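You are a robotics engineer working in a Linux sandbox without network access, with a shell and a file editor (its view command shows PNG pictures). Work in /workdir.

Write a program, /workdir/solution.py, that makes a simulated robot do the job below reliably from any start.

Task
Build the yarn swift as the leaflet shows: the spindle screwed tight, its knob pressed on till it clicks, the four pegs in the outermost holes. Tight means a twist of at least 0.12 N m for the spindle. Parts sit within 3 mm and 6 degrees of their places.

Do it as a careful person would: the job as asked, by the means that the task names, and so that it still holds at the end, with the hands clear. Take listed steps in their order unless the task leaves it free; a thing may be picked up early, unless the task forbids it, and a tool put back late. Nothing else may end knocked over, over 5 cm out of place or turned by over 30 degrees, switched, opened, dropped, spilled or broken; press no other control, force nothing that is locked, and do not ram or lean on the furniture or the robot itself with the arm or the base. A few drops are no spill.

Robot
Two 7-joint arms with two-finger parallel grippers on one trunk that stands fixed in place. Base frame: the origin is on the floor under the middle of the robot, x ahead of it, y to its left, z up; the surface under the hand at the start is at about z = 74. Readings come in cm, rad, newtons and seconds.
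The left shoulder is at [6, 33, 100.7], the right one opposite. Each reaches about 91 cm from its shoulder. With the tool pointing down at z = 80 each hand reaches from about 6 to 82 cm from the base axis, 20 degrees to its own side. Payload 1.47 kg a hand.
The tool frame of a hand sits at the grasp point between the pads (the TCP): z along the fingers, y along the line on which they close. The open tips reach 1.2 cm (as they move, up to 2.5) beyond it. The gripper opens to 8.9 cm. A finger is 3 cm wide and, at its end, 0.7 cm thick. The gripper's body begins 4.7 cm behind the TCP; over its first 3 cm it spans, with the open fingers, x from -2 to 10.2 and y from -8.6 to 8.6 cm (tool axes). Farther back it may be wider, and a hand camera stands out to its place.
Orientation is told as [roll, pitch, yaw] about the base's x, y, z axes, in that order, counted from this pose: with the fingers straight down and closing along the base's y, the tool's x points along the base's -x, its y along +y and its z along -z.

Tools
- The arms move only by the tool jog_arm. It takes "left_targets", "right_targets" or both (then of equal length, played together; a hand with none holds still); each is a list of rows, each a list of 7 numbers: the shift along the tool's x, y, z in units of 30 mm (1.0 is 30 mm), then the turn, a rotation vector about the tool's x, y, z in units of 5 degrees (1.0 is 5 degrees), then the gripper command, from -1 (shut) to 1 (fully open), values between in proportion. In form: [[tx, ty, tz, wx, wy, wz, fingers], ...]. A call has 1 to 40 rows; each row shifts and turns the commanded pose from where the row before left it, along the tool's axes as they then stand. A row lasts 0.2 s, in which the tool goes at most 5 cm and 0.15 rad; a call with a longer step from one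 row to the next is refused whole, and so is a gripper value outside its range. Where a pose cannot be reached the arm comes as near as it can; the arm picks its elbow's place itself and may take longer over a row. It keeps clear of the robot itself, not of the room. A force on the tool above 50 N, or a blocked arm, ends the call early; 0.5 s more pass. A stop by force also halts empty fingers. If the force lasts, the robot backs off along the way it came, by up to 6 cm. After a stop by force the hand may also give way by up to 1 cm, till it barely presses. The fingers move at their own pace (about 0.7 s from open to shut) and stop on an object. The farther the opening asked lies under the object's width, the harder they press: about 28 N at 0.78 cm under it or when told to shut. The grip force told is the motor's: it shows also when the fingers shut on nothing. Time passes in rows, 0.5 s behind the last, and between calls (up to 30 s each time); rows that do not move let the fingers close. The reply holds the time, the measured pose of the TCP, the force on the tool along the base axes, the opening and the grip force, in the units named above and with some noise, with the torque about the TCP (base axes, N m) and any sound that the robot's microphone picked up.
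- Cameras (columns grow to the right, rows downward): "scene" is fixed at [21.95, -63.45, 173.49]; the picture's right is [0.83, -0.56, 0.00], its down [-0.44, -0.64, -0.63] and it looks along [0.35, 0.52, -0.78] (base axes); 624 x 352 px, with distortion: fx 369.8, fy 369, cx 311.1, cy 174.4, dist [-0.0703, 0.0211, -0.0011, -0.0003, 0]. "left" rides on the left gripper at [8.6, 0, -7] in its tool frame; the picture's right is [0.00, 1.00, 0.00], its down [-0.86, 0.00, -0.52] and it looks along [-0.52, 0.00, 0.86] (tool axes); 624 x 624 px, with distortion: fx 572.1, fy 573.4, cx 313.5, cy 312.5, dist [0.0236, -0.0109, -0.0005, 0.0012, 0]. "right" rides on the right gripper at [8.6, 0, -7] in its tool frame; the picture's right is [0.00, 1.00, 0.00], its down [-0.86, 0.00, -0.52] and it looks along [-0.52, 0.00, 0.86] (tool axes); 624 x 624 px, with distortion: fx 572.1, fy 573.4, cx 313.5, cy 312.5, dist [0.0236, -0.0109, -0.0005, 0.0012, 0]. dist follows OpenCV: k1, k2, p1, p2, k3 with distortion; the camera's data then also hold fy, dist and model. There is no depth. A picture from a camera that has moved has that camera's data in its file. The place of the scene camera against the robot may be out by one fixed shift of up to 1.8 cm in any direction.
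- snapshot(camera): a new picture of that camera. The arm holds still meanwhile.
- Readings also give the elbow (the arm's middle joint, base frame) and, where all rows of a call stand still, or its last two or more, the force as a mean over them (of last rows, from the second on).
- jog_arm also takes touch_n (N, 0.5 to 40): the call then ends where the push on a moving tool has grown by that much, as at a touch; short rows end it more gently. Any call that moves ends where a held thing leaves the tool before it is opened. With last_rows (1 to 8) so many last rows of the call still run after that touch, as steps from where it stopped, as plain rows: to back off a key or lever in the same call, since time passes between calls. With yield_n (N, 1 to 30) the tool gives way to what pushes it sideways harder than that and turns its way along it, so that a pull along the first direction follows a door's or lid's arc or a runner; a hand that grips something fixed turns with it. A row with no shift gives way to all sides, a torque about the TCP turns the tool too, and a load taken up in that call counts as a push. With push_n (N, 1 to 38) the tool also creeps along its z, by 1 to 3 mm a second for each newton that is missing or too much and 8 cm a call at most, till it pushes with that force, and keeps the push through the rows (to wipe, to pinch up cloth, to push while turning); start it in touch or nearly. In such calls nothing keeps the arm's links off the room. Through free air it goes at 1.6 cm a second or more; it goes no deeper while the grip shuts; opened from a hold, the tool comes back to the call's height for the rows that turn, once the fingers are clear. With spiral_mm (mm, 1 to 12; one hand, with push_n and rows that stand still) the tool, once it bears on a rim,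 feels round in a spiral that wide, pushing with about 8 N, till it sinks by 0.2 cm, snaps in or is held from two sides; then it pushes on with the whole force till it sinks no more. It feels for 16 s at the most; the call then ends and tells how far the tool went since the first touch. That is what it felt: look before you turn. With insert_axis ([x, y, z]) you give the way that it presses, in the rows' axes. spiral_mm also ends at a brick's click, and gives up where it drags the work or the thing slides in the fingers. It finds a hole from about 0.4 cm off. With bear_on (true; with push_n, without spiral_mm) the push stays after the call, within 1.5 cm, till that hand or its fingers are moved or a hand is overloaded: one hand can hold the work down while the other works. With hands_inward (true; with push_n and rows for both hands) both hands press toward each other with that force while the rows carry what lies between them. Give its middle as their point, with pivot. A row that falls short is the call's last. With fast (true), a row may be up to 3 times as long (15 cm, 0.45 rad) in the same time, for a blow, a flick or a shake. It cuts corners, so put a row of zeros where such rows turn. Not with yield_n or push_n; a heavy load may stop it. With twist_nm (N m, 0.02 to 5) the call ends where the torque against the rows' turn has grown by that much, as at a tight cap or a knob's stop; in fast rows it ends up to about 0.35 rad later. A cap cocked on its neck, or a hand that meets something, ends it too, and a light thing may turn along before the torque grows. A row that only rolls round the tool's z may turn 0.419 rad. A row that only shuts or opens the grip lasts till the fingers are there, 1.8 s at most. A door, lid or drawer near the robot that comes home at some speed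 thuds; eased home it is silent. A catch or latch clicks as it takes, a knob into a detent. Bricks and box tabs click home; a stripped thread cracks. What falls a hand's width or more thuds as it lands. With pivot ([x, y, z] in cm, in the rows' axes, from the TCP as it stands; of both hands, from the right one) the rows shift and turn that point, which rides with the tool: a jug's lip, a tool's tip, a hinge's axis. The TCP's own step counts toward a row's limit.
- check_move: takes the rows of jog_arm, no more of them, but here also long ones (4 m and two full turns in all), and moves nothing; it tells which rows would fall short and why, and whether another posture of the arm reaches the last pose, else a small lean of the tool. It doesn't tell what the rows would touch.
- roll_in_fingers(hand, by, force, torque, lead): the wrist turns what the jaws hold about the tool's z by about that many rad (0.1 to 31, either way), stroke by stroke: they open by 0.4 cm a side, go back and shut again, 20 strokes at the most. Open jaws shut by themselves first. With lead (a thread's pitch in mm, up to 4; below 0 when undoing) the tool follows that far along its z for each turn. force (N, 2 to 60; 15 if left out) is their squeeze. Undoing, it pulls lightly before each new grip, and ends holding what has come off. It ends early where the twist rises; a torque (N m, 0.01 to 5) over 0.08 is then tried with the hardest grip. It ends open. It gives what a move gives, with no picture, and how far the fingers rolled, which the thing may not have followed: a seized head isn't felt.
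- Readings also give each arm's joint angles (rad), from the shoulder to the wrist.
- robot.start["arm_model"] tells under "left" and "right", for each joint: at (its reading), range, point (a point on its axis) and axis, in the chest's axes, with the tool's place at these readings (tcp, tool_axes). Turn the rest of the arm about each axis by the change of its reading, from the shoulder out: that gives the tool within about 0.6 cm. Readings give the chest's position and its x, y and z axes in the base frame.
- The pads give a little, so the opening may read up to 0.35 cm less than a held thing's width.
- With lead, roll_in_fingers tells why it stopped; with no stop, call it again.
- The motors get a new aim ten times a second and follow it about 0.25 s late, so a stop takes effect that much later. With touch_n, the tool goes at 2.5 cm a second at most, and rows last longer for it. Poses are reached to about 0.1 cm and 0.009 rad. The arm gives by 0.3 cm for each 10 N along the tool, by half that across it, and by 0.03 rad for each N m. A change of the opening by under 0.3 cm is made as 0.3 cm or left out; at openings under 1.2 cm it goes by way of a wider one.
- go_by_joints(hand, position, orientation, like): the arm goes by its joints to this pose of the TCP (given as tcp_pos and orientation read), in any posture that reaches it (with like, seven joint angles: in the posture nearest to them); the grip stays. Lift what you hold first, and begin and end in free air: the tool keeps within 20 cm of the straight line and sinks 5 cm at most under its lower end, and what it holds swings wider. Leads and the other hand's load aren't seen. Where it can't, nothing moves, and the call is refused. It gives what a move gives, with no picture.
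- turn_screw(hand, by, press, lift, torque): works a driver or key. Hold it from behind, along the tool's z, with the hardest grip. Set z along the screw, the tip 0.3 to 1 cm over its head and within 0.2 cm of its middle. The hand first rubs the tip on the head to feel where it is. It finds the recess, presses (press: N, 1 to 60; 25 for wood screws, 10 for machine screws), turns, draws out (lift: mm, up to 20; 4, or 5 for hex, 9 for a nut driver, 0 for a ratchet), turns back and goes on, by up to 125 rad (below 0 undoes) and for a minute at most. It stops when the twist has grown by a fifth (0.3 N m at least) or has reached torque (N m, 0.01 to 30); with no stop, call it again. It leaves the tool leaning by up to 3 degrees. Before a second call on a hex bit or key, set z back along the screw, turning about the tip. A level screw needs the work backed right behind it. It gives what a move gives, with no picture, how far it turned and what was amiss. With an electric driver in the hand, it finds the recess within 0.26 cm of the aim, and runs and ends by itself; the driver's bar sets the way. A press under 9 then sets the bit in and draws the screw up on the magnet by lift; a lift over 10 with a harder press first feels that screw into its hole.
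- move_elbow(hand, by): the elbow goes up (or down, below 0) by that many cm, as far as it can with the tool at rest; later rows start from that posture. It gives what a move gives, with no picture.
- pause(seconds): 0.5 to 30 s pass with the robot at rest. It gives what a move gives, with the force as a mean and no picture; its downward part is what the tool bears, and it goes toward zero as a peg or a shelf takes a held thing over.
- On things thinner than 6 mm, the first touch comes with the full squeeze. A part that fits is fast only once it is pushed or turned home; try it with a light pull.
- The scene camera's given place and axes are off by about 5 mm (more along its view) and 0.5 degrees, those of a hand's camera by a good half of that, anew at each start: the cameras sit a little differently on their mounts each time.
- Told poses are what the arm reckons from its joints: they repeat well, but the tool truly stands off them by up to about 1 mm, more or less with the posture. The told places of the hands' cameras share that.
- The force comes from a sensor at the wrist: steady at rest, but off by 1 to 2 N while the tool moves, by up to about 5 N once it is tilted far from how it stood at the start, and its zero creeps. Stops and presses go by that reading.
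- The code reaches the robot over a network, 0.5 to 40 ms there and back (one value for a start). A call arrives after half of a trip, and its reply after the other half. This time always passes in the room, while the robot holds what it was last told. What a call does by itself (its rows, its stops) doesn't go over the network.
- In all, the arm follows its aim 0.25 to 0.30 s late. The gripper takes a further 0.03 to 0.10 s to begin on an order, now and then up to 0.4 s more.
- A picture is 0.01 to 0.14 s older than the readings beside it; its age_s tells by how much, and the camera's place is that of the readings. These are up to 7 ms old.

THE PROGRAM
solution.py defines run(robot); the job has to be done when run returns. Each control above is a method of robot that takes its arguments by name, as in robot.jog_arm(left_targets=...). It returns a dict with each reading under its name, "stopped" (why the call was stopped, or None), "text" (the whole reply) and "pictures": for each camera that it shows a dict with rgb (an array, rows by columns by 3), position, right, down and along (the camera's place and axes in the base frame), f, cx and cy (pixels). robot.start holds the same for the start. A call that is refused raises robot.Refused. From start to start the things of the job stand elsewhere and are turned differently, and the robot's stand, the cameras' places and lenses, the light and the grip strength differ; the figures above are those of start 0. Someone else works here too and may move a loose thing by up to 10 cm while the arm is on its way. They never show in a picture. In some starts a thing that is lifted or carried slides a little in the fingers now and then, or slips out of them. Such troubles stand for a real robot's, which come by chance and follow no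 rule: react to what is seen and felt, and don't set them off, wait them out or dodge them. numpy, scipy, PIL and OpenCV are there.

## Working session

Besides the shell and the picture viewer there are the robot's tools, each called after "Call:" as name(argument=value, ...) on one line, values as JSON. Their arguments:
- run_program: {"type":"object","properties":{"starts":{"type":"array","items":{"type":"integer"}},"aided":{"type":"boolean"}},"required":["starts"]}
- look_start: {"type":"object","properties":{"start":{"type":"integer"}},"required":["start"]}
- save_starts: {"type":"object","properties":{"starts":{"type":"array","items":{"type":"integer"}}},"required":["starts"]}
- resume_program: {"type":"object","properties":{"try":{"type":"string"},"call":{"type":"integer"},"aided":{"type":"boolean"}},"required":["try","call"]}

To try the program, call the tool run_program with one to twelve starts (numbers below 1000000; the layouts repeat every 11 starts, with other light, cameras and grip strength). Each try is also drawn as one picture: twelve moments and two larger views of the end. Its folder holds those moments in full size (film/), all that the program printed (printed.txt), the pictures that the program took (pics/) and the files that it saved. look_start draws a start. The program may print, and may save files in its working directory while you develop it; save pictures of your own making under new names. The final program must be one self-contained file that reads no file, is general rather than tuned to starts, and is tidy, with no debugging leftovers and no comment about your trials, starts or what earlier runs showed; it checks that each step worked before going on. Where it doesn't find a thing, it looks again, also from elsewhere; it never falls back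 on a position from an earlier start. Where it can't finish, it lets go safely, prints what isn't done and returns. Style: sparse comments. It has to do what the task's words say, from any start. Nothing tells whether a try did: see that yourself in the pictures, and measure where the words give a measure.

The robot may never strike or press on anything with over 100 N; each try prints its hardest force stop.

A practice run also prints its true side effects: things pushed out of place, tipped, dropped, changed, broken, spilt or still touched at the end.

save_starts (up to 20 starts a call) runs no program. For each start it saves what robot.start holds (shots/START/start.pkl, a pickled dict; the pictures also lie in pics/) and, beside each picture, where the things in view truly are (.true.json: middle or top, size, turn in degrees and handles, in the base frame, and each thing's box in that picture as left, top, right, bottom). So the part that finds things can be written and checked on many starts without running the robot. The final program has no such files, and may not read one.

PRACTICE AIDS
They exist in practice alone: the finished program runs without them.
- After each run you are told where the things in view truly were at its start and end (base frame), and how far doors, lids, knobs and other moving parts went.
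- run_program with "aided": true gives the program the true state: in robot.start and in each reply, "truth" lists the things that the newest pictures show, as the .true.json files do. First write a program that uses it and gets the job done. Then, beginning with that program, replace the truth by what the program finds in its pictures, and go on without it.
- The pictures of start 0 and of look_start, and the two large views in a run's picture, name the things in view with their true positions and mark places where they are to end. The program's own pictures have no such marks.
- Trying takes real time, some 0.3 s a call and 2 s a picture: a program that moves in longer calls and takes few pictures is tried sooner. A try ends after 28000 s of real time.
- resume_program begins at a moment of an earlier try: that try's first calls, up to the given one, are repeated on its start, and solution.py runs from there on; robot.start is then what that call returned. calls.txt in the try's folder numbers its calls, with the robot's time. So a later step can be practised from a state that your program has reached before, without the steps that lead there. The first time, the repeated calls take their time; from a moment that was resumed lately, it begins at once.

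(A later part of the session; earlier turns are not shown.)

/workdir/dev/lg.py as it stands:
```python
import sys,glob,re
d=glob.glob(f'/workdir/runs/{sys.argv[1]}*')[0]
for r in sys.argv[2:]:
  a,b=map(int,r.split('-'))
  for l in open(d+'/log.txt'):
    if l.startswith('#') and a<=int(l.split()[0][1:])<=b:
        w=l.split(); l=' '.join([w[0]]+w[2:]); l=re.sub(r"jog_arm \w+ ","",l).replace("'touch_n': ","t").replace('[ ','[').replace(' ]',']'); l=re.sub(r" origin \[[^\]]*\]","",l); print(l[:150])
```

```bash
cd /workdir && cat src/h_cell.py src/g_plan.py
```

```text
# ---------------------------------------------------------------- keeping track

PARTS = ["foot", "blue arm", "white arm", "cross foot", "peg", "peg", "peg", "peg", "washer", "hub disc", "knob",
         "crank grip", "spindle", "crank pin"]
SHIFT = [0.2, 0.2, 0.1, 1e-4, 1e-4, 1e-4]
IN_HAND = [0.05, 0.03, 0.05, 0.015, 0.03, 0.015]
IN_HOLE = [0.1, 0.1, 0.1, 0.04, 0.04, 0.02]


def overlook(arm, x, y, swivel=0.0, distance=42):
    R = tool_axes(np.pi + swivel * arm.side, (25 if x > 50 else 10) * DEG)
    return Pose([x, y, BOARD_TOP] - R @ CAMERA([0, 0, distance]), R)


def overlooks(arm, swivel=0.0, distance=42):
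    """Poses from which the arm's camera covers its half of the table."""
    spots = (70, 50), (70, 28), (70, 6), (45, 6), (45, 28), (45, 50)
    return [overlook(arm, x, y * arm.side, swivel, distance) for x, y in spots]


def showing(views, thing, others):
    """The views that show enough of the thing to judge it."""
    return [view for view in views if len(view.outline(thing, others)[0]) >
            min(150, 0.5 * len(thing.shape.contour(thing.pose.local(view.pose.p))[0]))]


def sweep(things, views, turns, about, shifts, others=()):
    """The best score and motion of the things as one body, among all these turns about a point and shifts."""
    trials = []
    for R in turns:
        motion = Pose().turned(R, about)
        moved = [thing.at(motion @ thing.pose) for thing in things]
        scores = merit(sum(evidence(thing, shifts, view, moved + list(others)) for thing in moved for view in views))
        trials.append((scores.max(), motion.moved(shifts[np.argmax(scores)])))
    return max(trials, key=lambda trial: trial[0])


def move(things, motion):
    for thing in things:
        thing.pose = motion @ thing.pose


class Cell:
    """The two arms and what is known of the things on the table."""

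    def __init__(self, robot):
        self.robot, self.reading, self.heard = robot, robot.start, ""
        self.arms = [Arm(self, name) for name in ("left", "right")]
        self.parts = [Thing(kind, Pose([*TABLE_MIDDLE, TABLE])) for kind in PARTS]
        self.things, self.lost, self.refuted = [], list(self.parts), []
        self.foot = self.parts[0]
        self.base, self.rotor = [self.foot], []

    @property
    def free(self):
        """The parts that lie about."""
        taken = self.base + self.rotor + [arm.held for arm in self.arms]
        return [thing for thing in self.things if thing.loose and thing not in taken]

    def but(self, *things):
        return [thing for thing in self.things if thing not in things]

    @property
    def nearest_arm(self):
        return min(self.arms, key=lambda arm: norm(self.foot.pose.p - arm.chain.shoulder))

    def make_way_for(self, arm):
        for other in self.arms:
            if other is not arm and other.pose.gap(other.rest)[0] > 5:
                other.glide(other.rest)

    def lose(self, thing):
        self.things.remove(thing)
        self.lost.append(thing)
        if thing in self.rotor:
            self.rotor.remove(thing)

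    def refute(self, thing):
        self.refuted.append(thing.at(thing.pose))
        self.lose(thing)

    def survey(self):
        for arm in self.arms:
            arm.jump(arm.rest)
        views = []
        for arm in self.arms:
            pictures = []
            for pose in overlooks(arm):
                arm.travel(pose, OPEN)
                pictures.append(arm.picture())
                if len(pictures) == 1:
                    fingers = [arm.view(pictures[0])]
                    for opening in 6.6, 4.4, 2.2:
                        arm.fingers(opening)
                        fingers.append(arm.view())
                    arm.mount = camera_mount(fingers)
            arm.tint = white_balance([arm.view(picture) for picture in pictures])
            views += [arm.view(picture) for picture in pictures]
        self.things += find_board(views)
        register(views, self.things)
        self.seek(views, SURE)
        self.search(views)

    def seek(self, views, least):
        """Takes the lost parts back among the known things as far as the pictures show them."""
        for thing in list(self.lost):
            if thing.station and thing.station.entry and self.on_station(thing, views) > least:
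                self.lost.remove(thing)
                self.things.append(thing)
        for kind in sorted({thing.kind for thing in self.lost}, key=PARTS.index):
            wanted = [thing for thing in self.lost if thing.kind == kind]
            for found in find(kind, views, self.things, len(wanted), least, self.refuted):
                thing = min(wanted, key=lambda thing: norm(thing.middle - found.middle))
                thing.pose, thing.entry, thing.station = found.pose, 0.0, None
                wanted.remove(thing)
                self.lost.remove(thing)
                self.things.append(thing)

    def search(self, views=()):
        """Looks for the lost parts, first around their last places, then all over the table and from other sides."""
        views = list(views)
        for swivel, distance in [(0.0, 42)][len(views):] + [(0.7, 36), (-0.7, 39)]:
            spots = [(arm, pose) for arm in self.arms for pose in overlooks(arm, swivel, distance)
                     if self.lost and arm.reaches(*stack([pose]), self.things)[0] and arm.room([pose], self.things)[0] > 1]
            spots.sort(key=lambda spot: norm(spot[1](CAMERA([0, 0, distance])) - self.lost[0].middle))
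            for batch in spots[:3], spots[3:]:
                if not self.lost:
                    return
                for arm, pose in sorted(batch, key=lambda spot: spot[0].name):
                    arm.travel(pose, OPEN)
                    views.append(arm.view())
                    register(views[-1:], self.things)
                self.follow_swift(views[-len(batch):])
                self.review(views[-len(batch):])
                self.seek(views, SURE)
            self.seek(views, LIKELY)
        if self.lost:
            raise Trouble(f"the {self.lost[0].kind} is nowhere to be seen")

    def on_station(self, thing, views):
        """Fits a part to the pictures on the way into its station; returns how well they agree."""
        station, others, trials = thing.station, self.but(thing), []
        heights = np.arange(0, station.entry + 0.3, 0.1)[:, None] * Z
        for shifts in heights, (heights[:, None] + grid(X, Y, 0.45, 0.15)).reshape(-1, 3):
            trial = thing.at(station.pose)
            if trials or agreement(trial, views, others) < SURE:
                trial.pose = best_shift(trial, shifts, views, others)[1]
            fit([trial], views, IN_HOLE, (8, 5, 3), others)
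            trials.append((agreement(trial, views, others), trial.pose))
            if trials[-1][0] > SURE:
                break
        quality, pose = max(trials, key=lambda pair: pair[0])
        if quality > LIKELY:
            thing.pose, thing.entry = pose, max(station.mouth[2] - pose.p[2], 0.01)
        return quality

    def follow_swift(self, views):
        """Brings the base, which may slide, and the rotor, which turns on it, up to date; False if they are gone."""
        def refit():
            fit(group, shaded, [play, play, 0.08, 1e-4, 1e-4, 0.05], (14, 9, 6, 4, 3), self.things, Pose(self.foot.pose.p))
            sums = sum(close_evidence(thing, shaded, self.things) for thing in group[:2])
            return merit(sums) if sums[1] > 70 and sums[3] > 15 else 1.0

        for group, play in (self.base, 0.3), (self.rotor, 0.05):
            if self.foot in self.things and group:
                hub, before, shaded = self.foot.pose.p, group[0].pose, [view.shaded() for view in views]
                quality = refit()
                if quality < 0.4:
                    span, shifts = (45, grid(X, Y, 11, 0.35)) if group is self.base else (90, np.zeros((1, 3)))
                    turns = [turn(Z * yaw * DEG) for yaw in np.arange(-span, span + 1, 1.5)]
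                    score, motion = sweep(group[:2], shaded, turns, hub, shifts, self.base if group is self.rotor else ())
                    fitted = group[0].pose
                    move(group, motion)
                    swept = refit() if score > LIKELY else 0.0
                    if swept < max(quality + 0.15, 0.45):
                        move(group, (fitted if quality > 0.2 else before) @ group[0].pose.inv())
                        if quality < 0.2:
                            return False
                # The base cannot rise, nor the rotor leave its hub: what looks like that is the arm's error.
                error = (before.p - group[0].pose.p) * (Z if group is self.base else 1)
                move(group + views, Pose(error))
                if group is self.base:
                    move(self.rotor, Pose(self.foot.pose.p - hub))
        return True

    def review(self, views, focus=None):
        """Checks the loose parts in view against the pictures; those that are not where they were count as lost."""
        for thing in self.free + self.rotor[2:]:
            steep = [view for view in views if view.commands(thing.middle)]
            seeing = views if thing is focus else showing(steep, thing, self.things)
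            if seeing and (thing is focus or agreement(thing, seeing, self.things) < 0.4):
                before, refit = thing.pose, shifted if thing.kind == "knob" else settled
                quality = self.on_station(thing, seeing) if thing.entry else refit(thing, seeing, self.things)
                if quality < (0.4 if thing is focus else LIKELY):
                    thing.pose = before
                    self.refute(thing)

    def check_hold(self, arm, view):
        """Corrects how the part sits in the fingers by the picture, and blanks the part out of it."""
        pads, views = view.tool @ Pose([0, 0, finger_reach(arm.span) - 0.7]), [view.shaded()]
        trials, slides = [], grid(pads.R[:, 0], pads.axis, 2, 0.1)
        for doubt, tilts in (0.0, []), (0.14, [0]), (0.24, range(-45, 46, 3)):
            trial = arm.held.at(view.tool @ arm.hold)
            if tilts:
                move([trial], sweep([trial], views, [turn(pads.R[:, 1] * tilt * DEG) for tilt in tilts], pads.p, slides)[1])
            fit([trial], views, IN_HAND, (8, 5, 3), frame=pads)
            trials.append((agreement(trial, views) - doubt, trial))
            if trials[-1][0] > 0.65 or tilts and trial.kind == "knob":
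                break
        thing = max(trials, key=lambda pair: pair[0])[1]
        arm.hold = view.tool.inv() @ thing.pose
        view.open = view.open * (1 - cv2.dilate(view.silhouettes([thing]), disc(4)))

    def correct(self, arm, views, things, reaches, window=None):
        """Shifts the views, and the arm's reckoning with them, so that the things lie where they are known to."""
        copies = [thing.at(thing.pose) for thing in things]
        point = arm.pose.p if window is None else window
        parts = [(view if window is None else view.around(window, 3.0)).shaded() for view in views]
        move(views, fit(copies, parts, SHIFT, reaches, copies + self.but(arm.held, *things), Pose(point)).inv())
        arm.trust(views[-1])

    def beside(self, arm, hover, opening):
        """A pose for a second picture: to one side of the hover pose, and higher than a standing peg."""
        things, poses = self.but(arm.held), []
        balls = arm.balls(None if arm.held else round(opening, 1))
        for side, up in itertools.product((8, -8, 5, -5), (0, 3)):
            pose = hover.back(2).moved(side * hover.R[:, 1])
            while (pose(balls[:, :3])[:, 2] - balls[:, 3]).min() < ABOVE_PEGS:
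                pose = pose.back(0.5).moved(0.15 * Z)
            poses.append(pose.back(up))
        p, R = stack(poses)
        costs = strain(arm, p, R) + np.repeat([0, 0, 1.5, 1.5], 2) + np.tile([0, 0.7], 4) + 0.01 * norm(p - arm.pose.p)
        costs[(clearance(placed(balls, p, R), balls[:, 3], things) < 1.2) | ~arm.reaches(p, R, things)] = np.inf
        return poses[np.argmin(costs)] if np.isfinite(costs.min()) else hover.back(3)

    def look(self, arm, poses, opening=None):
        """Takes pictures from the poses and squares the arm's reckoning with the things that lie still."""
        views = []
        for pose in poses:
            arm.travel(pose, opening)
            views.append(arm.view())
            if arm.held:
                self.check_hold(arm, views[-1])
        self.correct(arm, views, self.but(arm.held, *self.base, *self.rotor), (10, 6, 4, 3))
        return views

    def overview(self, arm):
        """Pictures of the whole swift from above."""
        x, y, _ = self.foot.pose.p
        views = self.look(arm, [overlook(arm, x + 3, y + side * arm.side) for side in (8, -6)])
        if not self.follow_swift(views):
            raise Trouble("the swift is not to be seen")
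        return views

    def inspect(self, arm, poses, opening=None, focus=None):
        """Takes close pictures and brings the things up to date with them."""
        views = self.look(arm, poses, opening)
        if not self.follow_swift(views):
            self.overview(arm)
            raise Moved("the swift has moved")
        arm.trust(views[-1])
        self.review([view.shaded() for view in views], focus)
        self.seek(views, SURE)
        return views

    def examine(self, knob):
        """Looks at the knob from three sides to tell which way it faces."""
        options = []
        for lean, arm in itertools.product((0, 15 * DEG, 30 * DEG), self.arms):
            outward = knob.middle - arm.chain.shoulder
            frames = [tool_axes(np.arctan2(outward[1], outward[0]) + np.pi, lean) @ turn(Z * roll) for roll in (-2, 0, 2)]
            poses = [Pose(knob.middle - R @ CAMERA([0, 0, 26]), R) for R in frames]
            p, R = stack(poses)
            good = np.isfinite(strain(arm, p, R)) & arm.reaches(p, R, self.things) & (arm.room(poses, self.things, OPEN) > 1)
            options.append((good.sum() - lean - 0.01 * norm(outward), arm, list(itertools.compress(poses, good))))
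        _, arm, poses = max(options, key=lambda option: option[0])
        views = [self.inspect(arm, [pose], OPEN)[0].shaded() for pose in poses]
        if views and knob in self.things:
            self.review(views, knob)
        if views and knob in self.things:
            knob.pose = knob_facing(knob, views, self.but(knob))


# ---------------------------------------------------------------- grips and routes

HOVER, SPARE, HOP, FAIR = 4.5, 0.9, 2.5, 5.0
# Where on the pads a part is held: offset across the fingers, distance from their tips, and cost.
PADS = [(0, 1.3, 0), (0, 0.7, 0.3), (0.8, 0.6, 0.8), (-0.8, 0.6, 0.8), (1.0, 0.45, 1.5), (-1.0, 0.45, 1.5)]
RING_PADS = [(0, 0.3, 0), (0.9, 0.15, 0.8), (-0.9, 0.15, 0.8), (1.1, 0.05, 1.4), (-1.1, 0.05, 1.4)]
BAR_PADS = [(0, 0.72, 0), (0, 0.45, 0.4), (0, 0.15, 1.0)]
SLIGHT, STEEP, ACROSS = (0, 10, 20, 30), (0, 15, 30, 45), (30, 40, 50, 60, 75, 90, 110, 130)
# For each part: (x, z) of the contact, width there, the tool's angles to the part's axis, pads, and cost.
HOLDS = {
    "cross foot": [((x, 0.9), 3.6, SLIGHT, BAR_PADS, 0.5 * (abs(x) - 3.8)) for x in (-7, -3.8, 3.8, 7)],
    "blue arm": [((x, 0.9), 3.0, SLIGHT, BAR_PADS, 0.7 * (abs(x) - 3.5)) for x in (-7, -3.5, 3.5, 7)],
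    "washer": [((0, 0.42), 4.1, SLIGHT + (45, 60), RING_PADS, 0)],
    "hub disc": [((0, 0.42), 3.4, SLIGHT + (45, 60), RING_PADS, 0)],
    "spindle": [((0, 5.6), 1.4, (0, 15) + ACROSS, PADS, 0), ((0, 2.6), 3.0, ACROSS, PADS, 0.6)],
    "knob": [((0, 0.9), 2.7, range(0, 180, 15), PADS[1:4], -0.3)],
    "peg": [((0, 8.6), 2.0, STEEP, PADS[:2], 0), ((0, 4.7), 1.3, ACROSS, PADS, 0), ((0, 6.0), 1.3, ACROSS, PADS[:2], 0.2)],
    "crank pin": [((0, 4.6), 0.8, (0, 15) + ACROSS, PADS, 0)],
    "crank grip": [((0, 2.0), 2.1, STEEP + (60, 75, 90), PADS, 0)],
}
HOLDS["white arm"] = HOLDS["blue arm"]


class Grips:
    """Ways to hold a part: the tool's poses in the part's frame, with their widths and costs."""

    def __init__(self, poses, widths, costs):
        self.poses, self.widths, self.costs = poses, np.array(widths), np.array(costs, float)


@functools.lru_cache(None)
def grips_of(kind):
    found = []
    for (x, z), width, angles, pads, cost in HOLDS[kind]:
        balls = hand_balls(round(width + SPARE, 1))
        tilts = sorted({side * a * DEG for a in angles for side in (-1, 1)})
        for tilt, (offset, depth, pad_cost) in itertools.product(tilts, pads):
            for R in [tool_axes(0, tilt)] + [tool_axes(np.pi, tilt)] * (not SHAPES[kind].round):
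                tool = Pose([x, 0, z] - R @ [offset, 0, finger_reach(width) - depth], R)
                centres = np.concatenate([tool.back(distance)(balls[:, :3]) for distance in (0, 1, 2, 3)])
                if (SHAPES[kind].distance(centres) - np.tile(balls[:, 3], 4)).min() > 0.25:
                    found.append((tool, width, cost + pad_cost))
    return Grips(*zip(*found))


def equivalents(kind, pose):
    """The poses in which a part fills the same room; those of a round part begin with its y level."""
    if not SHAPES[kind].round:
        return [pose] if kind == "white arm" else [pose, pose @ level([0, 0, 0], np.pi)]
    across = np.cross(Z, pose.axis) if norm(pose.axis[:2]) > 0.12 else np.cross(pose.axis, X)
    first = Pose(pose.p, np.c_[np.cross(unit(across), pose.axis), unit(across), pose.axis])
    ends = [first]
    if kind in ("washer", "hub disc", "crank grip"):
        ends.append(first.turned(turn(np.pi * unit(across)), first(SHAPES[kind].middle)))
    return [end @ level([0, 0, 0], spin) for end in ends for spin in np.arange(24) * np.pi / 12]


def strain(arm, p, R):
    """How hard tool poses are for the arm, by its reach, its last joint and the other arm's base."""
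    wrist, roll = arm.chain.rough(p, R)
    far, roll = norm(wrist), np.abs(roll)
    apart = norm((p - 25 * R[..., 2] - arm.chain.shoulder * [1, -1, 1])[..., :2])
    cost = sum((np.maximum(excess, 0) / scale) ** 2
               for excess, scale in ((far - 58, 5), (36 - far, 6), (roll - 2, 0.5), (30 - apart, 6)))
    return np.where((far < 63.5) & (roll < 2.5) & (apart > 22), cost + 0.06 * roll ** 2, np.inf)


def crowding(p, R, width, entry, things, ease):
    """A cost for how close the hand comes to things on its ways in and out; infinite where it would touch."""
    shut, wide = hand_balls(round(width, 1)), hand_balls(round(width + SPARE, 1))
    steps = [(shut, 0, 0), (wide, 0, 0), (wide, 0, 0.45), (shut, 0, 0.45)]
    steps += [(wide, back, 0.2) for back in (1.5, 3, HOVER)] + [(shut, 0, up) for up in np.arange(1.5, entry + 3, 1.5)]
    cost, live = np.zeros(len(p)), np.arange(len(p))
    for balls, back, up in steps:
        if len(live):
            centres = placed(balls, p[live] - back * R[live, :, 2] + up * Z, R[live])
            gap = clearance(centres, balls[:, 3] + 0.4 * (balls[:, 3] > 1) - ease, things, 0.6)
            tight = np.where(gap < 0.14, np.inf, 12 * (0.6 - gap) ** 2) if up else np.where(gap < 0.04, np.inf, 0)
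            cost[live] = np.maximum(cost[live], tight)
            live = live[np.isfinite(cost[live])]
    return cost


class Stances:
    """For each arm and grip, the best tool pose that holds a part at a pose, and its cost."""

    def __init__(self, arms, thing, grips, pose, entry, things, favour=None, ease=0.0):
        things = [other for other in things if other is not thing]
        (frame_p, frame_R), (grip_p, grip_R) = stack(equivalents(thing.kind, pose)), stack(grips.poses)
        p, R = placed(grip_p, frame_p, frame_R).reshape(-1, 3), (frame_R[:, None] @ grip_R).reshape(-1, 3, 3)
        lean, slant = np.arccos(np.clip(-R[:, 2, 2], -1, 1)), np.abs(R[:, 2, 1])
        posture = np.where((lean < 75 * DEG) & (slant < 0.55), (lean / 0.9) ** 2 + 5 * slant ** 2, np.inf)
        costs = np.array([posture + np.maximum(strain(arm, p, R), strain(arm, p - HOVER * R[..., 2], R)) for arm in arms])
        widths = np.tile(grips.widths, len(frame_p))
        for width in np.unique(widths):
            live = np.flatnonzero(np.isfinite(costs.min(0)) & (widths == width))
            costs[:, live] += crowding(p[live], R[live], width, entry, things, ease)
        for arm, cost in zip(arms, costs):
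            if favour:
                cost += favour(arm, p, R)
            table = cost.reshape(len(frame_p), -1)
            table[np.argsort(np.argsort(table, 0), 0) > 2] = np.inf
            live = np.flatnonzero(np.isfinite(cost))
            if len(live):
                cost[live[~arm.reaches(p[live], R[live], things)]] = np.inf
        costs = costs.reshape(len(arms), len(frame_p), -1)
        self.costs, self.best = costs.min(1), costs.argmin(1) * len(grip_p) + np.arange(len(grip_p))
        self.p, self.R = p, R

    def tool(self, arm, grip):
        return Pose(self.p[self.best[arm, grip]], self.R[self.best[arm, grip]])


class Station:
    """A place for a part on a support; entry is how far the part goes into it or onto it."""

    def __init__(self, support, local, entry=0.0, cost=0.0):
        self.support, self.local, self.entry, self.cost = support, local, entry, cost

    @property
    def pose(self):
        return self.support.pose @ self.local

    @property
    def mouth(self):
        return self.pose.p + self.entry * Z


def footprint_gap(thing, other):
    """The distance between two things as seen from above."""
    hulls = [cv2.convexHull(np.float32(t.pose(t.shape.points)[:, :2])) for t in (thing, other)]
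    return min(-cv2.pointPolygonTest(hull, point.tolist(), True) for hull, points in (hulls, hulls[::-1])
               for point in np.linspace(points[:, 0], np.roll(points[:, 0], 1, 0), 12).reshape(-1, 2))


def waypoints(thing, things):
    """Stations, clear of the swift, where a part may wait or be gripped anew."""
    kind, shape, board = thing.kind, thing.shape, things[0]
    others = [other for other in things[1:] if other is not thing]
    holes = [(other, Pose([x, 0, top])) for other in others if not other.shape.round
             for x, radius, _, top in other.shape.bores if radius == 0.54 and ("rack" in other.kind or abs(x) == 9.5)]
    holes = [(rack, mouth) for rack, mouth in holes if not overlap(Thing("knob", rack.pose @ mouth.moved(0.3 * Z)), others, 0)]
    headings = [turn(Z * yaw) for yaw in np.arange(8) * np.pi / 4]
    stations, rests = [], [(turn(Z * np.pi / 2), 8, 0.0)]
    if kind in ("peg", "crank pin", "spindle"):
        depth = 2.0 if kind == "spindle" else 1.5
        stations = [Station(rack, mouth.moved(-depth * Z), depth) for rack, mouth in holes if "rack" in rack.kind]
        rests = [(R @ turn(Y * RESTS[kind][1] * DEG), 2, 1.0) for R in headings]
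    elif kind == "knob":
        holes.sort(key=lambda hole: (hole[0].pose @ hole[1]).p[0])
        cradles = [R @ turn(Y * tilt * DEG) for R in headings for tilt in (80, 105)]
        stations = [Station(rack, mouth @ Pose(1.29 * Z - R @ KNOB_CENTRE, R)) for rack, mouth in holes[:3] for R in cradles]
    if kind in ("knob", "washer", "hub disc"):
        rests += [(R @ turn(Y * 25 * DEG), 1, 0.5) for R in headings]
    for R, count, cost in rests:
        offset = R @ shape.middle * [1, 1, 0] + (shape.points @ R[2]).min() * Z
        spots = [Station(board, Pose([x, y, 0] - offset, R), cost=cost) for y in (0, -8, 8, -16, 16, -26, 26)
                 for x in (-22.5, -27)]
        free = (spot for spot in spots if all(footprint_gap(thing.at(spot.pose), other) > 3 for other in others))
        stations += itertools.islice(free, count)
    return stations


class Route:
    """The cheapest way of a part to one of its goals, by way of other stations if need be."""

    def __init__(self, arms, thing, goals, things, direct=False):
        self.arms, self.thing, self.goals, self.things, self.grips = arms, thing, goals, things, grips_of(thing.kind)
        self.stations, self.tables, self.widened = [], [], direct
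        self.add(goals)

    def add(self, stations):
        self.stations += stations
        self.tables += [Stances(self.arms, self.thing, self.grips, station.pose, station.entry, self.things).costs
                        for station in stations]
        hops = np.array([self.hops(table, station.pose).min((1, 2)) for station, table in zip(self.stations, self.tables)])
        self.onward = np.where(np.arange(len(hops)) < len(self.goals), 0.0, np.inf)
        for _ in range(3):
            self.onward = np.minimum(self.onward, HOP + (hops + self.onward).min(1))

    def hops(self, table, pose):
        """The cost of carrying the part from the pose to each station, for each arm and grip."""
        costs = table + self.grips.costs + self.tables + np.array([station.cost for station in self.stations])[:, None, None]
        if self.thing.kind == "knob" and pose.axis[2] < 0.89:
            costs[[station.entry > 0 for station in self.stations]] = np.inf
        return costs

    def first_move(self, favour=None):
        """The arm, the tool's pose, the grip's index and the station for the next move, or None."""
        thing = self.thing
        here = Stances(self.arms, thing, self.grips, thing.pose, thing.entry, self.things, favour)
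        totals = self.hops(here.costs, thing.pose) + self.onward[:, None, None]
        if totals.min() > FAIR and np.isfinite(here.costs.min()) and not self.widened:
            self.widened = True
            self.add(waypoints(thing, self.things))
            totals = self.hops(here.costs, thing.pose) + self.onward[:, None, None]
        station, arm, grip = np.unravel_index(np.argmin(totals), totals.shape)
        self.cost = totals.min()
        return (self.arms[arm], here.tool(arm, grip), grip, self.stations[station]) if np.isfinite(self.cost) else None
```

```bash
cd /workdir && python3 dev/lg.py 028_start27 381-433 | grep -v truth | cut -c1-220; echo; python3 dev/lg.py 028_start29 293-330 354-545 | grep -v truth | cut -c1-200 | grep -v "jog_arm.*touch_n': 3}  *p" | head -150
```

```text
#381 inspect right 1 offset [-0.11 -0.02 0.05] peg q0.63 at [53.38 22.46 84.38] |err [-0.22 0.06 0.08] tilt 1.5/0
#381 BRING peg [77.35 -34.24 75.1] 1
#381 plan peg 4.3 right w1.3 c1.5 lean22d yaw105 -> blue arm goal
#385 inspect right 2 offset [-0.15 -0.12 -0.06] peg q0.67 at [77.35 -34.24 75.08] |err [-0.15 -0.04 -0.02] tilt 91.9/93
#385 plan peg 2.8 right w1.3 c1.5 lean22d yaw105 -> blue arm goal
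#390 taken w 1.28 grip 26.0
#392 hold peg mid [-0.02 -0. -0.01] rot [0. 0.4 -0.] q0.55 |err [-0.05 -0.08 -0.03] tilt 0.4/1
#396 hold peg mid [-0.02 -0. 0.01] rot [0. -0.1 0.] q0.53 |err [-0.08 -0.08 -0.09] tilt 0.1/1
#396 inspect right 2 offset [-0.01 0.14 0.06] foot |err [-0.1 0.05 0.] tilt 0.2/0 dyaw -0.1
#396 aim shift [-0.06 0.05 0.01]
#396 insert lean74u yaw-150 told seat [74.26 0.2 83.82]
#400 11 {t3} p [74.22 0.16 84.64] F [-0.6 0.8 -0.3] T [0.07, -0.12, -0.08] w 1.28
#401 5 {t3} p [74.32 0.23 84.49] F [-0.6 0.9 1.1] T [0.11, -0.15, -0.11] w 1.28
#407 11 {t3} p [74.53 0.2 84.63] F [-0.5 0.6 -0.6] T [0.07, -0.14, -0.07] w 1.28
#408 5 {t3} p [74.38 0.28 84.49] F [0. 0.3 1.2] T [0.09, -0.17, -0.09] w 1.28
#414 11 {t3} p [74.1 0.31 84.55] F [-0.8 1.1 -0.2] T [0.12, -0.14, -0.04] w 1.28
#415 4 {t3} p [74.14 0.24 84.49] F [-0.5 0.9 1.2] T [0.11, -0.18, -0.11] w 1.28
#421 11 {t3} p [74.3 0. 84.63] F [-0.9 0.8 -0.8] T [0.09, -0.13, -0.08] w 1.28
#422 5 {t3} p [74.29 0.03 84.46] F [-0.6 0.8 1.5] T [0.1, -0.17, -0.1] w 1.28
#423 NOT IN off [0.07 -0.14 1.72]
#424 29 {} row 28 : the held thing left the tool p [69.42 -11.8 90.82] F [-0.6 0.7 -0.9] T [0.07, -0.11, -0.07] w 0.0
#424 LOSE peg [71.42 -10.42 91.35]
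#424 TROUBLE in glide : the peg left the fingers
#432 FOUND peg [81.93 -1.88 75.91] tilt 94 q0.83
#432 plan peg None
#432 LOSE peg [81.93 -1.88 75.91]
#432 TROUBLE in take : no way was found to handle the peg

#293 inspect left 1 offset [-0.03 0.15 0.14] peg q0.60 at [76.39 22.62 84.4] |err [-0.11 0.12 0.1] tilt 0.1/0
#293 BRING peg [60.91 -19.04 79.7] 1
#293 plan peg 0.0 right w2.0 c0.0 lean0d yaw-165 -> white arm goal
#298 inspect right 2 offset [-0.02 -0.01 0.03] peg q0.84 at [60.9 -19.04 79.72] |err [0. 0.06 0.02] tilt 0.4/0
#298 plan peg -1.5 right w2.0 c0.0 lean0d yaw-165 -> white arm goal
#305 taken w 1.92 grip 28.2
#307 hold peg mid [-0.07 0.05 -0.02] rot [-0.8 -0.8 -0.] q0.83 |err [-0. 0.06 0.03] tilt 1.2/1
#309 hold peg mid [-0.01 0.01 0.] rot [-0.1 0. -0.] q0.86 |err [-0.06 0.03 0.03] tilt 1.3/1
#309 inspect right 2 offset [-0.07 0.02 -0.] foot |err [-0.04 0.13 -0.] tilt 0.1/0 dyaw 0.0
#309 aim shift [0. -0.01 -0.03]
#309 insert lean1u yaw-150 told seat [53.94 1.26 89.42]
#313 11 {t3} p [53.93 1.2 90.18] F [0. -0.5 1.] T [-0.01, 0.09, 0.0] w 1.92
#317 11 {t3} p [54.11 1.38 90.16] F [-0.1 -0.1 1.9] T [0.0, 0.01, 0.0] w 1.92
#323 10 {t3} p [53.76 1.37 90.15] F [0.2 0.2 -0.5] T [-0.03, 0.03, 0.0] w 1.92
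#324 4 {t3} p [53.82 1.28 90.06] F [0.4 0.4 -0.2] T [-0.04, 0.06, 0.0] w 1.92
#325 5 {t3} p [53.83 1.33 89.89] F [-0.1 -0.3 0.2] T [-0.05, 0.07, 0.0] w 1.92
#326 5 {t3} p [53.72 1.37 89.69] F [0.4 0. 0.4] T [0.0, 0.05, 0.0] w 1.92
#326 inserted off [-0.22 0.11 0.27]
#330 inspect right 1 offset [-0.06 -0.02 0.01] peg q0.85 at [53.72 1.42 84.29] |err [-0.08 0.02 -0.01] tilt 0.6/0
#330 BRING peg [71.43 -16.26 79.7] 1
#330 plan peg 0.7 right w1.3 c0.0 lean30u yaw-165 -> blue arm goal
#354 inspect right 1 offset [-0.02 -0.02 0.02] peg q0.72 at [75.81 0.81 84.36] |err [0.01 0.11 0.06] tilt 0.2/0
#354 BRING peg [81.44 -18.04 79.69] 1
#354 plan peg 0.7 right w1.3 c0.0 lean30u yaw-165 -> blue arm goal
#358 inspect right 2 offset [-0.01 -0.01 0.02] peg q0.78 at [81.47 -18.06 79.7] |err [0.07 0.04 -0.] tilt 0.5/0
#358 plan peg -0.8 right w1.3 c0.0 lean30u yaw-165 -> blue arm goal
#361 taken w 1.27 grip 27.1
#364 hold peg mid [-0.88 0. 0.82] rot [0.1 0.8 0.] q0.58 |err [-0.19 -0.12 -1.18] tilt 1.2/0
#366 hold peg mid [0.01 0. 0.01] rot [-0. 0.2 -0.] q0.56 |err [-0.15 -0.14 -1.19] tilt 1.3/0
#366 inspect right 2 offset [-0. -0.02 -0.01] foot |err [0.06 0.08 -0.] tilt 0.1/0 dyaw 0.4
#366 aim shift [0.03 -0.03 0.01]
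#366 insert lean29u yaw-135 told seat [54.19 23.02 86.49]
#371 11 {t3} p [54.25 23.02 87.19] F [0.1 0. 0.1] T [0.01, 0.02, 0.0] w 1.27
#372 4 {t3} p [54.16 22.97 87.1] F [-0.2 0.2 0.2] T [-0.02, -0.01, -0.04] w 1.27
#373 5 {t3} p [54.19 23.1 87.02] F [-0.1 0. 0.5] T [-0.02, 0.01, -0.01] w 1.27
#374 5 {t3} p [54.21 22.97 86.75] F [0.3 -0.1 0.1] T [0.02, 0.01, 0.0] w 1.27
#374 inserted off [0.02 -0.05 0.26]
#378 LOSE peg [54.44 23.13 84.61]
#378 inspect right 1 offset [-0.06 -0.05 0.04] peg q0.00 at [54.44 23.13 84.61] |err [7.14 2.03 9.01] tilt 0.3/100 LOST ['peg']
#385 FOUND peg [47.16 21.07 75.58] tilt 99 q0.63
#385 plan peg 3.5 right w1.3 c0.3 lean39u yaw-161 -> blue arm goal
#390 inspect right 2 offset [0.05 -0.1 0.03] peg q0.77 at [47.17 21.09 75.6] |err [-0.13 -0.01 -0.] tilt 99.2/100
#390 plan peg 1.9 right w1.3 c0.3 lean39u yaw-162 -> blue arm goal
#395 taken w 1.27 grip 28.1
#397 hold peg mid [-0.03 0. -0.01] rot [-0.1 0.1 0.2] q0.52 |err [-0.01 0.17 0.18] tilt 0.6/1
#399 hold peg mid [-0.02 -0. -0.] rot [0.1 0.2 -0.2] q0.61 |err [0.05 0.13 0.19] tilt 0.2/1
#399 inspect right 2 offset [-0.02 -0.11 -0.01] foot |err [0.11 0.05 -0.] tilt 0.1/0 dyaw 0.1
#399 aim shift [-0.01 0.01 0.01]
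#399 insert lean60d yaw15 told seat [52.97 22.86 85.18]
#401 11 {t3} p [52.97 22.91 85.99] F [0.2 -0.2 2.] T [0.06, -0.03, 0.02] w 1.27
#406 11 {t3} p [53.15 23.02 85.95] F [0.6 -0.8 2.7] T [0.05, -0.02, 0.05] w 1.27
#412 11 {t3} p [52.88 22.92 85.95] F [1. -1. 0.5] T [-0.02, 0.01, -0.01] w 1.27
#413 5 {t3} p [52.85 22.95 85.73] F [1.5 -1.9 0.4] T [-0.04, -0.05, 0.02] w 1.27
#414 4 {t3} p [52.8 22.93 85.67] F [1.4 -1.7 0.5] T [-0.05, -0.06, -0.02] w 1.27
#415 5 {t3} p [52.84 22.96 85.44] F [1.9 -2. 1.2] T [-0.07, -0.01, 0.0] w 1.27
#420 11 {t3} p [52.86 22.73 86.01] F [0.2 0.3 0.8] T [0.05, 0.1, 0.03] w 1.27
#420 TEXT t axes: [[1.0, 0.0, 0.0], [0.0, 1.0, 0.0], [0.0, 0.0, 1.0]] heard: thud
#421 5 {t3} p [52.97 22.78 85.89] F [-0.4 1.2 3.] T [0.07, 0.14, 0.02] w 1.27
#422 NOT IN off [0.12 -0.19 1.72]
#424 hold peg mid [-0.03 0. -0.01] rot [-0. 0.3 0.] q0.54 |err [0.03 0.08 0.16] tilt 0.0/1
#426 hold peg mid [-0. 0. 0.01] rot [-0. 0. 0.] q0.59 |err [0.03 0.07 0.11] tilt 0.1/1
#426 inspect right 2 offset [-0.03 -0.05 -0.03] foot |err [0.07 0.02 -0.] tilt 0.1/0 dyaw -0.2
#426 aim shift [-0.04 0.02 0.02]
#426 insert lean61d yaw15 told seat [53.28 23.17 85.15]
#428 11 {t3} p [53.2 23.17 85.95] F [-0.3 0.1 1.3] T [0.06, 0.01, 0.04] w 1.27
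#429 5 {t3} p [53.29 23.2 85.84] F [-0.4 0.3 3.2] T [0.09, 0.05, 0.04] w 1.27
#435 11 {t3} p [53.44 23.29 85.95] F [-0.2 0.1 1.5] T [0.07, 0.05, 0.04] w 1.27
#436 5 {t3} p [53.45 23.3 85.86] F [-0.4 0.5 3.5] T [0.06, 0.1, 0.03] w 1.27
#442 11 {t3} p [53.1 23.26 85.9] F [0.3 0. 2.3] T [0.04, 0.07, 0.02] w 1.27
#448 11 {t3} p [53.35 23.02 86.] F [0. -0.2 1.1] T [0.04, 0.06, 0.05] w 1.27
#454 11 {t3} p [53.23 23.32 85.94] F [0.3 -0.1 1.7] T [0.04, 0.09, 0.05] w 1.27
#455 5 {t3} p [53.3 23.41 85.85] F [-0.2 0.1 3.2] T [0.02, 0.02, 0.0] w 1.27
#458 11 {t3} p [53.12 23.15 86.01] F [0.1 -0.2 0.7] T [0.04, 0.05, 0.05] w 1.27
#459 5 {t3} p [53.14 23.08 85.85] F [-0.7 0.8 3.2] T [0.11, 0.06, 0.04] w 1.27
#462 11 {t3} p [53.43 23.02 85.97] F [0.2 0. 1.4] T [0.05, 0.05, 0.02] w 1.27
#463 NOT IN off [0.19 -0.09 1.81]
#465 hold peg mid [-0.01 0. 0.] rot [0. 0.1 -0.1] q0.56 |err [0.01 0.11 0.18] tilt 0.5/0
#467 hold peg mid [-0. -0. 0.] rot [-0. 0.1 -0.] q0.62 |err [0. 0.15 0.2] tilt 0.3/0
#467 inspect right 2 offset [-0.1 -0.13 -0.01] foot |err [0.09 -0.09 -0.] tilt 0.1/0 dyaw 0.6
#467 aim shift [0.06 0.03 0.]
#467 insert lean61d yaw15 told seat [53.2 23.08 85.14]
#472 11 {t3} p [53.19 23.08 85.93] F [0. -0.3 1.8] T [0.07, 0.08, 0.06] w 1.27
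#478 11 {t3} p [53.4 23.23 85.93] F [-0.7 0.4 1.7] T [0.04, 0.02, -0.02] w 1.27
#481 11 {t3} p [53.13 23.21 85.88] F [0.5 -0.4 0.2] T [-0.01, 0.0, -0.03] w 1.27
#482 5 {t3} p [53.02 23.17 85.72] F [0.4 -1. 0.2] T [0.07, 0.04, 0.08] w 1.27
#483 4 {t3} p [53. 23.16 85.62] F [0.2 -0.2 0.1] T [0.04, 0.05, 0.02] w 1.27
#484 5 {t3} p [53.04 23.16 85.43] F [0.4 -0.2 0.2] T [0.03, 0.07, 0.02] w 1.27
#484 inserted off [-0.16 0.08 0.29]
#488 inspect right 1 offset [-0.19 -0.26 -0.04] peg q0.90 at [54.61 23.45 84.34] |err [0.01 -0.15 0.04] tilt 1.3/0
#488 BRING crank pin [67.41 36.02 78.] 1
#488 plan crank pin 0.0 left w0.8 c0.0 lean1d yaw180 -> white arm goal
#494 inspect left 2 offset [0.08 0.04 0.08] crank pin q0.77 at [67.38 36. 77.99] |err [-0.02 -0. -0.01] tilt 0.8/0
#494 plan crank pin -1.5 left w0.8 c0.0 lean1d yaw180 -> white arm goal
#498 taken w 0.8 grip 27.6
#500 hold crank pin mid [0.01 -0. -0.01] rot [0. 0.6 -0.] q0.49 |err [-0.22 0.06 -0.2] tilt 0.8/1
#502 hold crank pin mid [0.01 0.01 -0.01] rot [-0.2 0.7 0.] q0.45 |err [-0.2 0.11 -0.19] tilt 1.6/1
#502 inspect left 2 offset [-0.1 -0.02 0.07] foot |err [-0.19 0.02 -0.] tilt 0.1/0 dyaw -0.0
#502 aim shift [-0.01 0.01 -0.02]
#502 insert lean1d yaw150 told seat [60.85 8.08 85.28]
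#507 11 {t3} p [60.84 8.04 86.01] F [-0.5 -0.1 -0.3] T [0.02, -0.09, 0.0] w 0.8
#508 4 {t3} p [60.87 8.07 85.89] F [-0.4 -0.4 -0.5] T [0.06, -0.09, 0.01] w 0.8
#509 5 {t3} p [60.8 8.07 85.72] F [-0.6 -0.3 -0.3] T [0.04, -0.1, 0.01] w 0.8
#510 5 {t3} p [60.87 8.12 85.59] F [-0.5 -0.4 -0.2] T [0.05, -0.09, 0.01] w 0.8
#510 inserted off [0.02 0.04 0.31]
#514 inspect left 1 offset [-0.13 0.07 0.08] crank pin q0.78 at [60.72 8.15 82.67] |err [-0.18 0.05 0.07] tilt 0.9/0
#514 BRING crank grip [72.14 37.32 76.69] 1
#514 plan crank grip 1.5 left w2.1 c1.5 lean1u yaw-180 -> crank pin goal
#518 inspect left 2 offset [0.11 0.04 0.18] crank grip q0.73 at [72.1 37.3 76.72] |err [0. -0. 0.02] tilt 0.3/0
#518 plan crank grip -0.2 left w2.1 c0.8 lean0d yaw180 -> crank pin goal
#523 taken w 1.99 grip 27.1
#525 hold crank grip mid [0.01 -0.01 0.] rot [-0. 0. -0.1] q0.55 |err [-0.21 0.13 -0.38] tilt 0.1/0
#527 hold crank grip mid [0. -0. -0.] rot [-0.1 0.1 -0.] q0.57 |err [-0.16 0.14 -0.34] tilt 0.6/1
#527 inspect left 2 offset [-0.12 -0.02 0.06] foot |err [-0.19 0.02 -0.] tilt 0.1/0 dyaw -0.0
#527 aim shift [0.05 -0.01 -0.03]
#527 insert lean0d yaw150 told seat [60.13 8.47 85.63]
#530 28 {t3} p [60.1 8.4 86.38] F [-0.7 -0.2 -0.5] T [0.02, -0.11, 0.0] w 1.99
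#531 5 {t3} p [60.11 8.51 86.26] F [-0.6 -0.3 -0.4] T [0.03, -0.09, 0.01] w 1.99
#532 5 {t3} p [60.16 8.5 86.03] F [-0.6 -0.3 -0.3] T [0.04, -0.11, 0.0] w 1.99
#533 4 {t3} p [60.15 8.51 85.93] F [-0.6 -0.3 -0.4] T [0.03, -0.11, 0.01] w 1.99
#533 inserted off [0.02 0.04 0.3]
#537 inspect left 1 offset [-0.12 0.01 0.04] crank grip q0.75 at [60.76 8.09 83.5] |err [-0.24 0.09 -0.2] tilt 0.9/0
#537 TRUE UP
#541 LOSE peg [75.96 1.04 84.38]
#541 trued True foot [65.27 12.25 74.9] -90.0 facing -90.1 rotor -46.3 ['peg']
#541 BRING peg [75.96 1.04 84.38] 1
```

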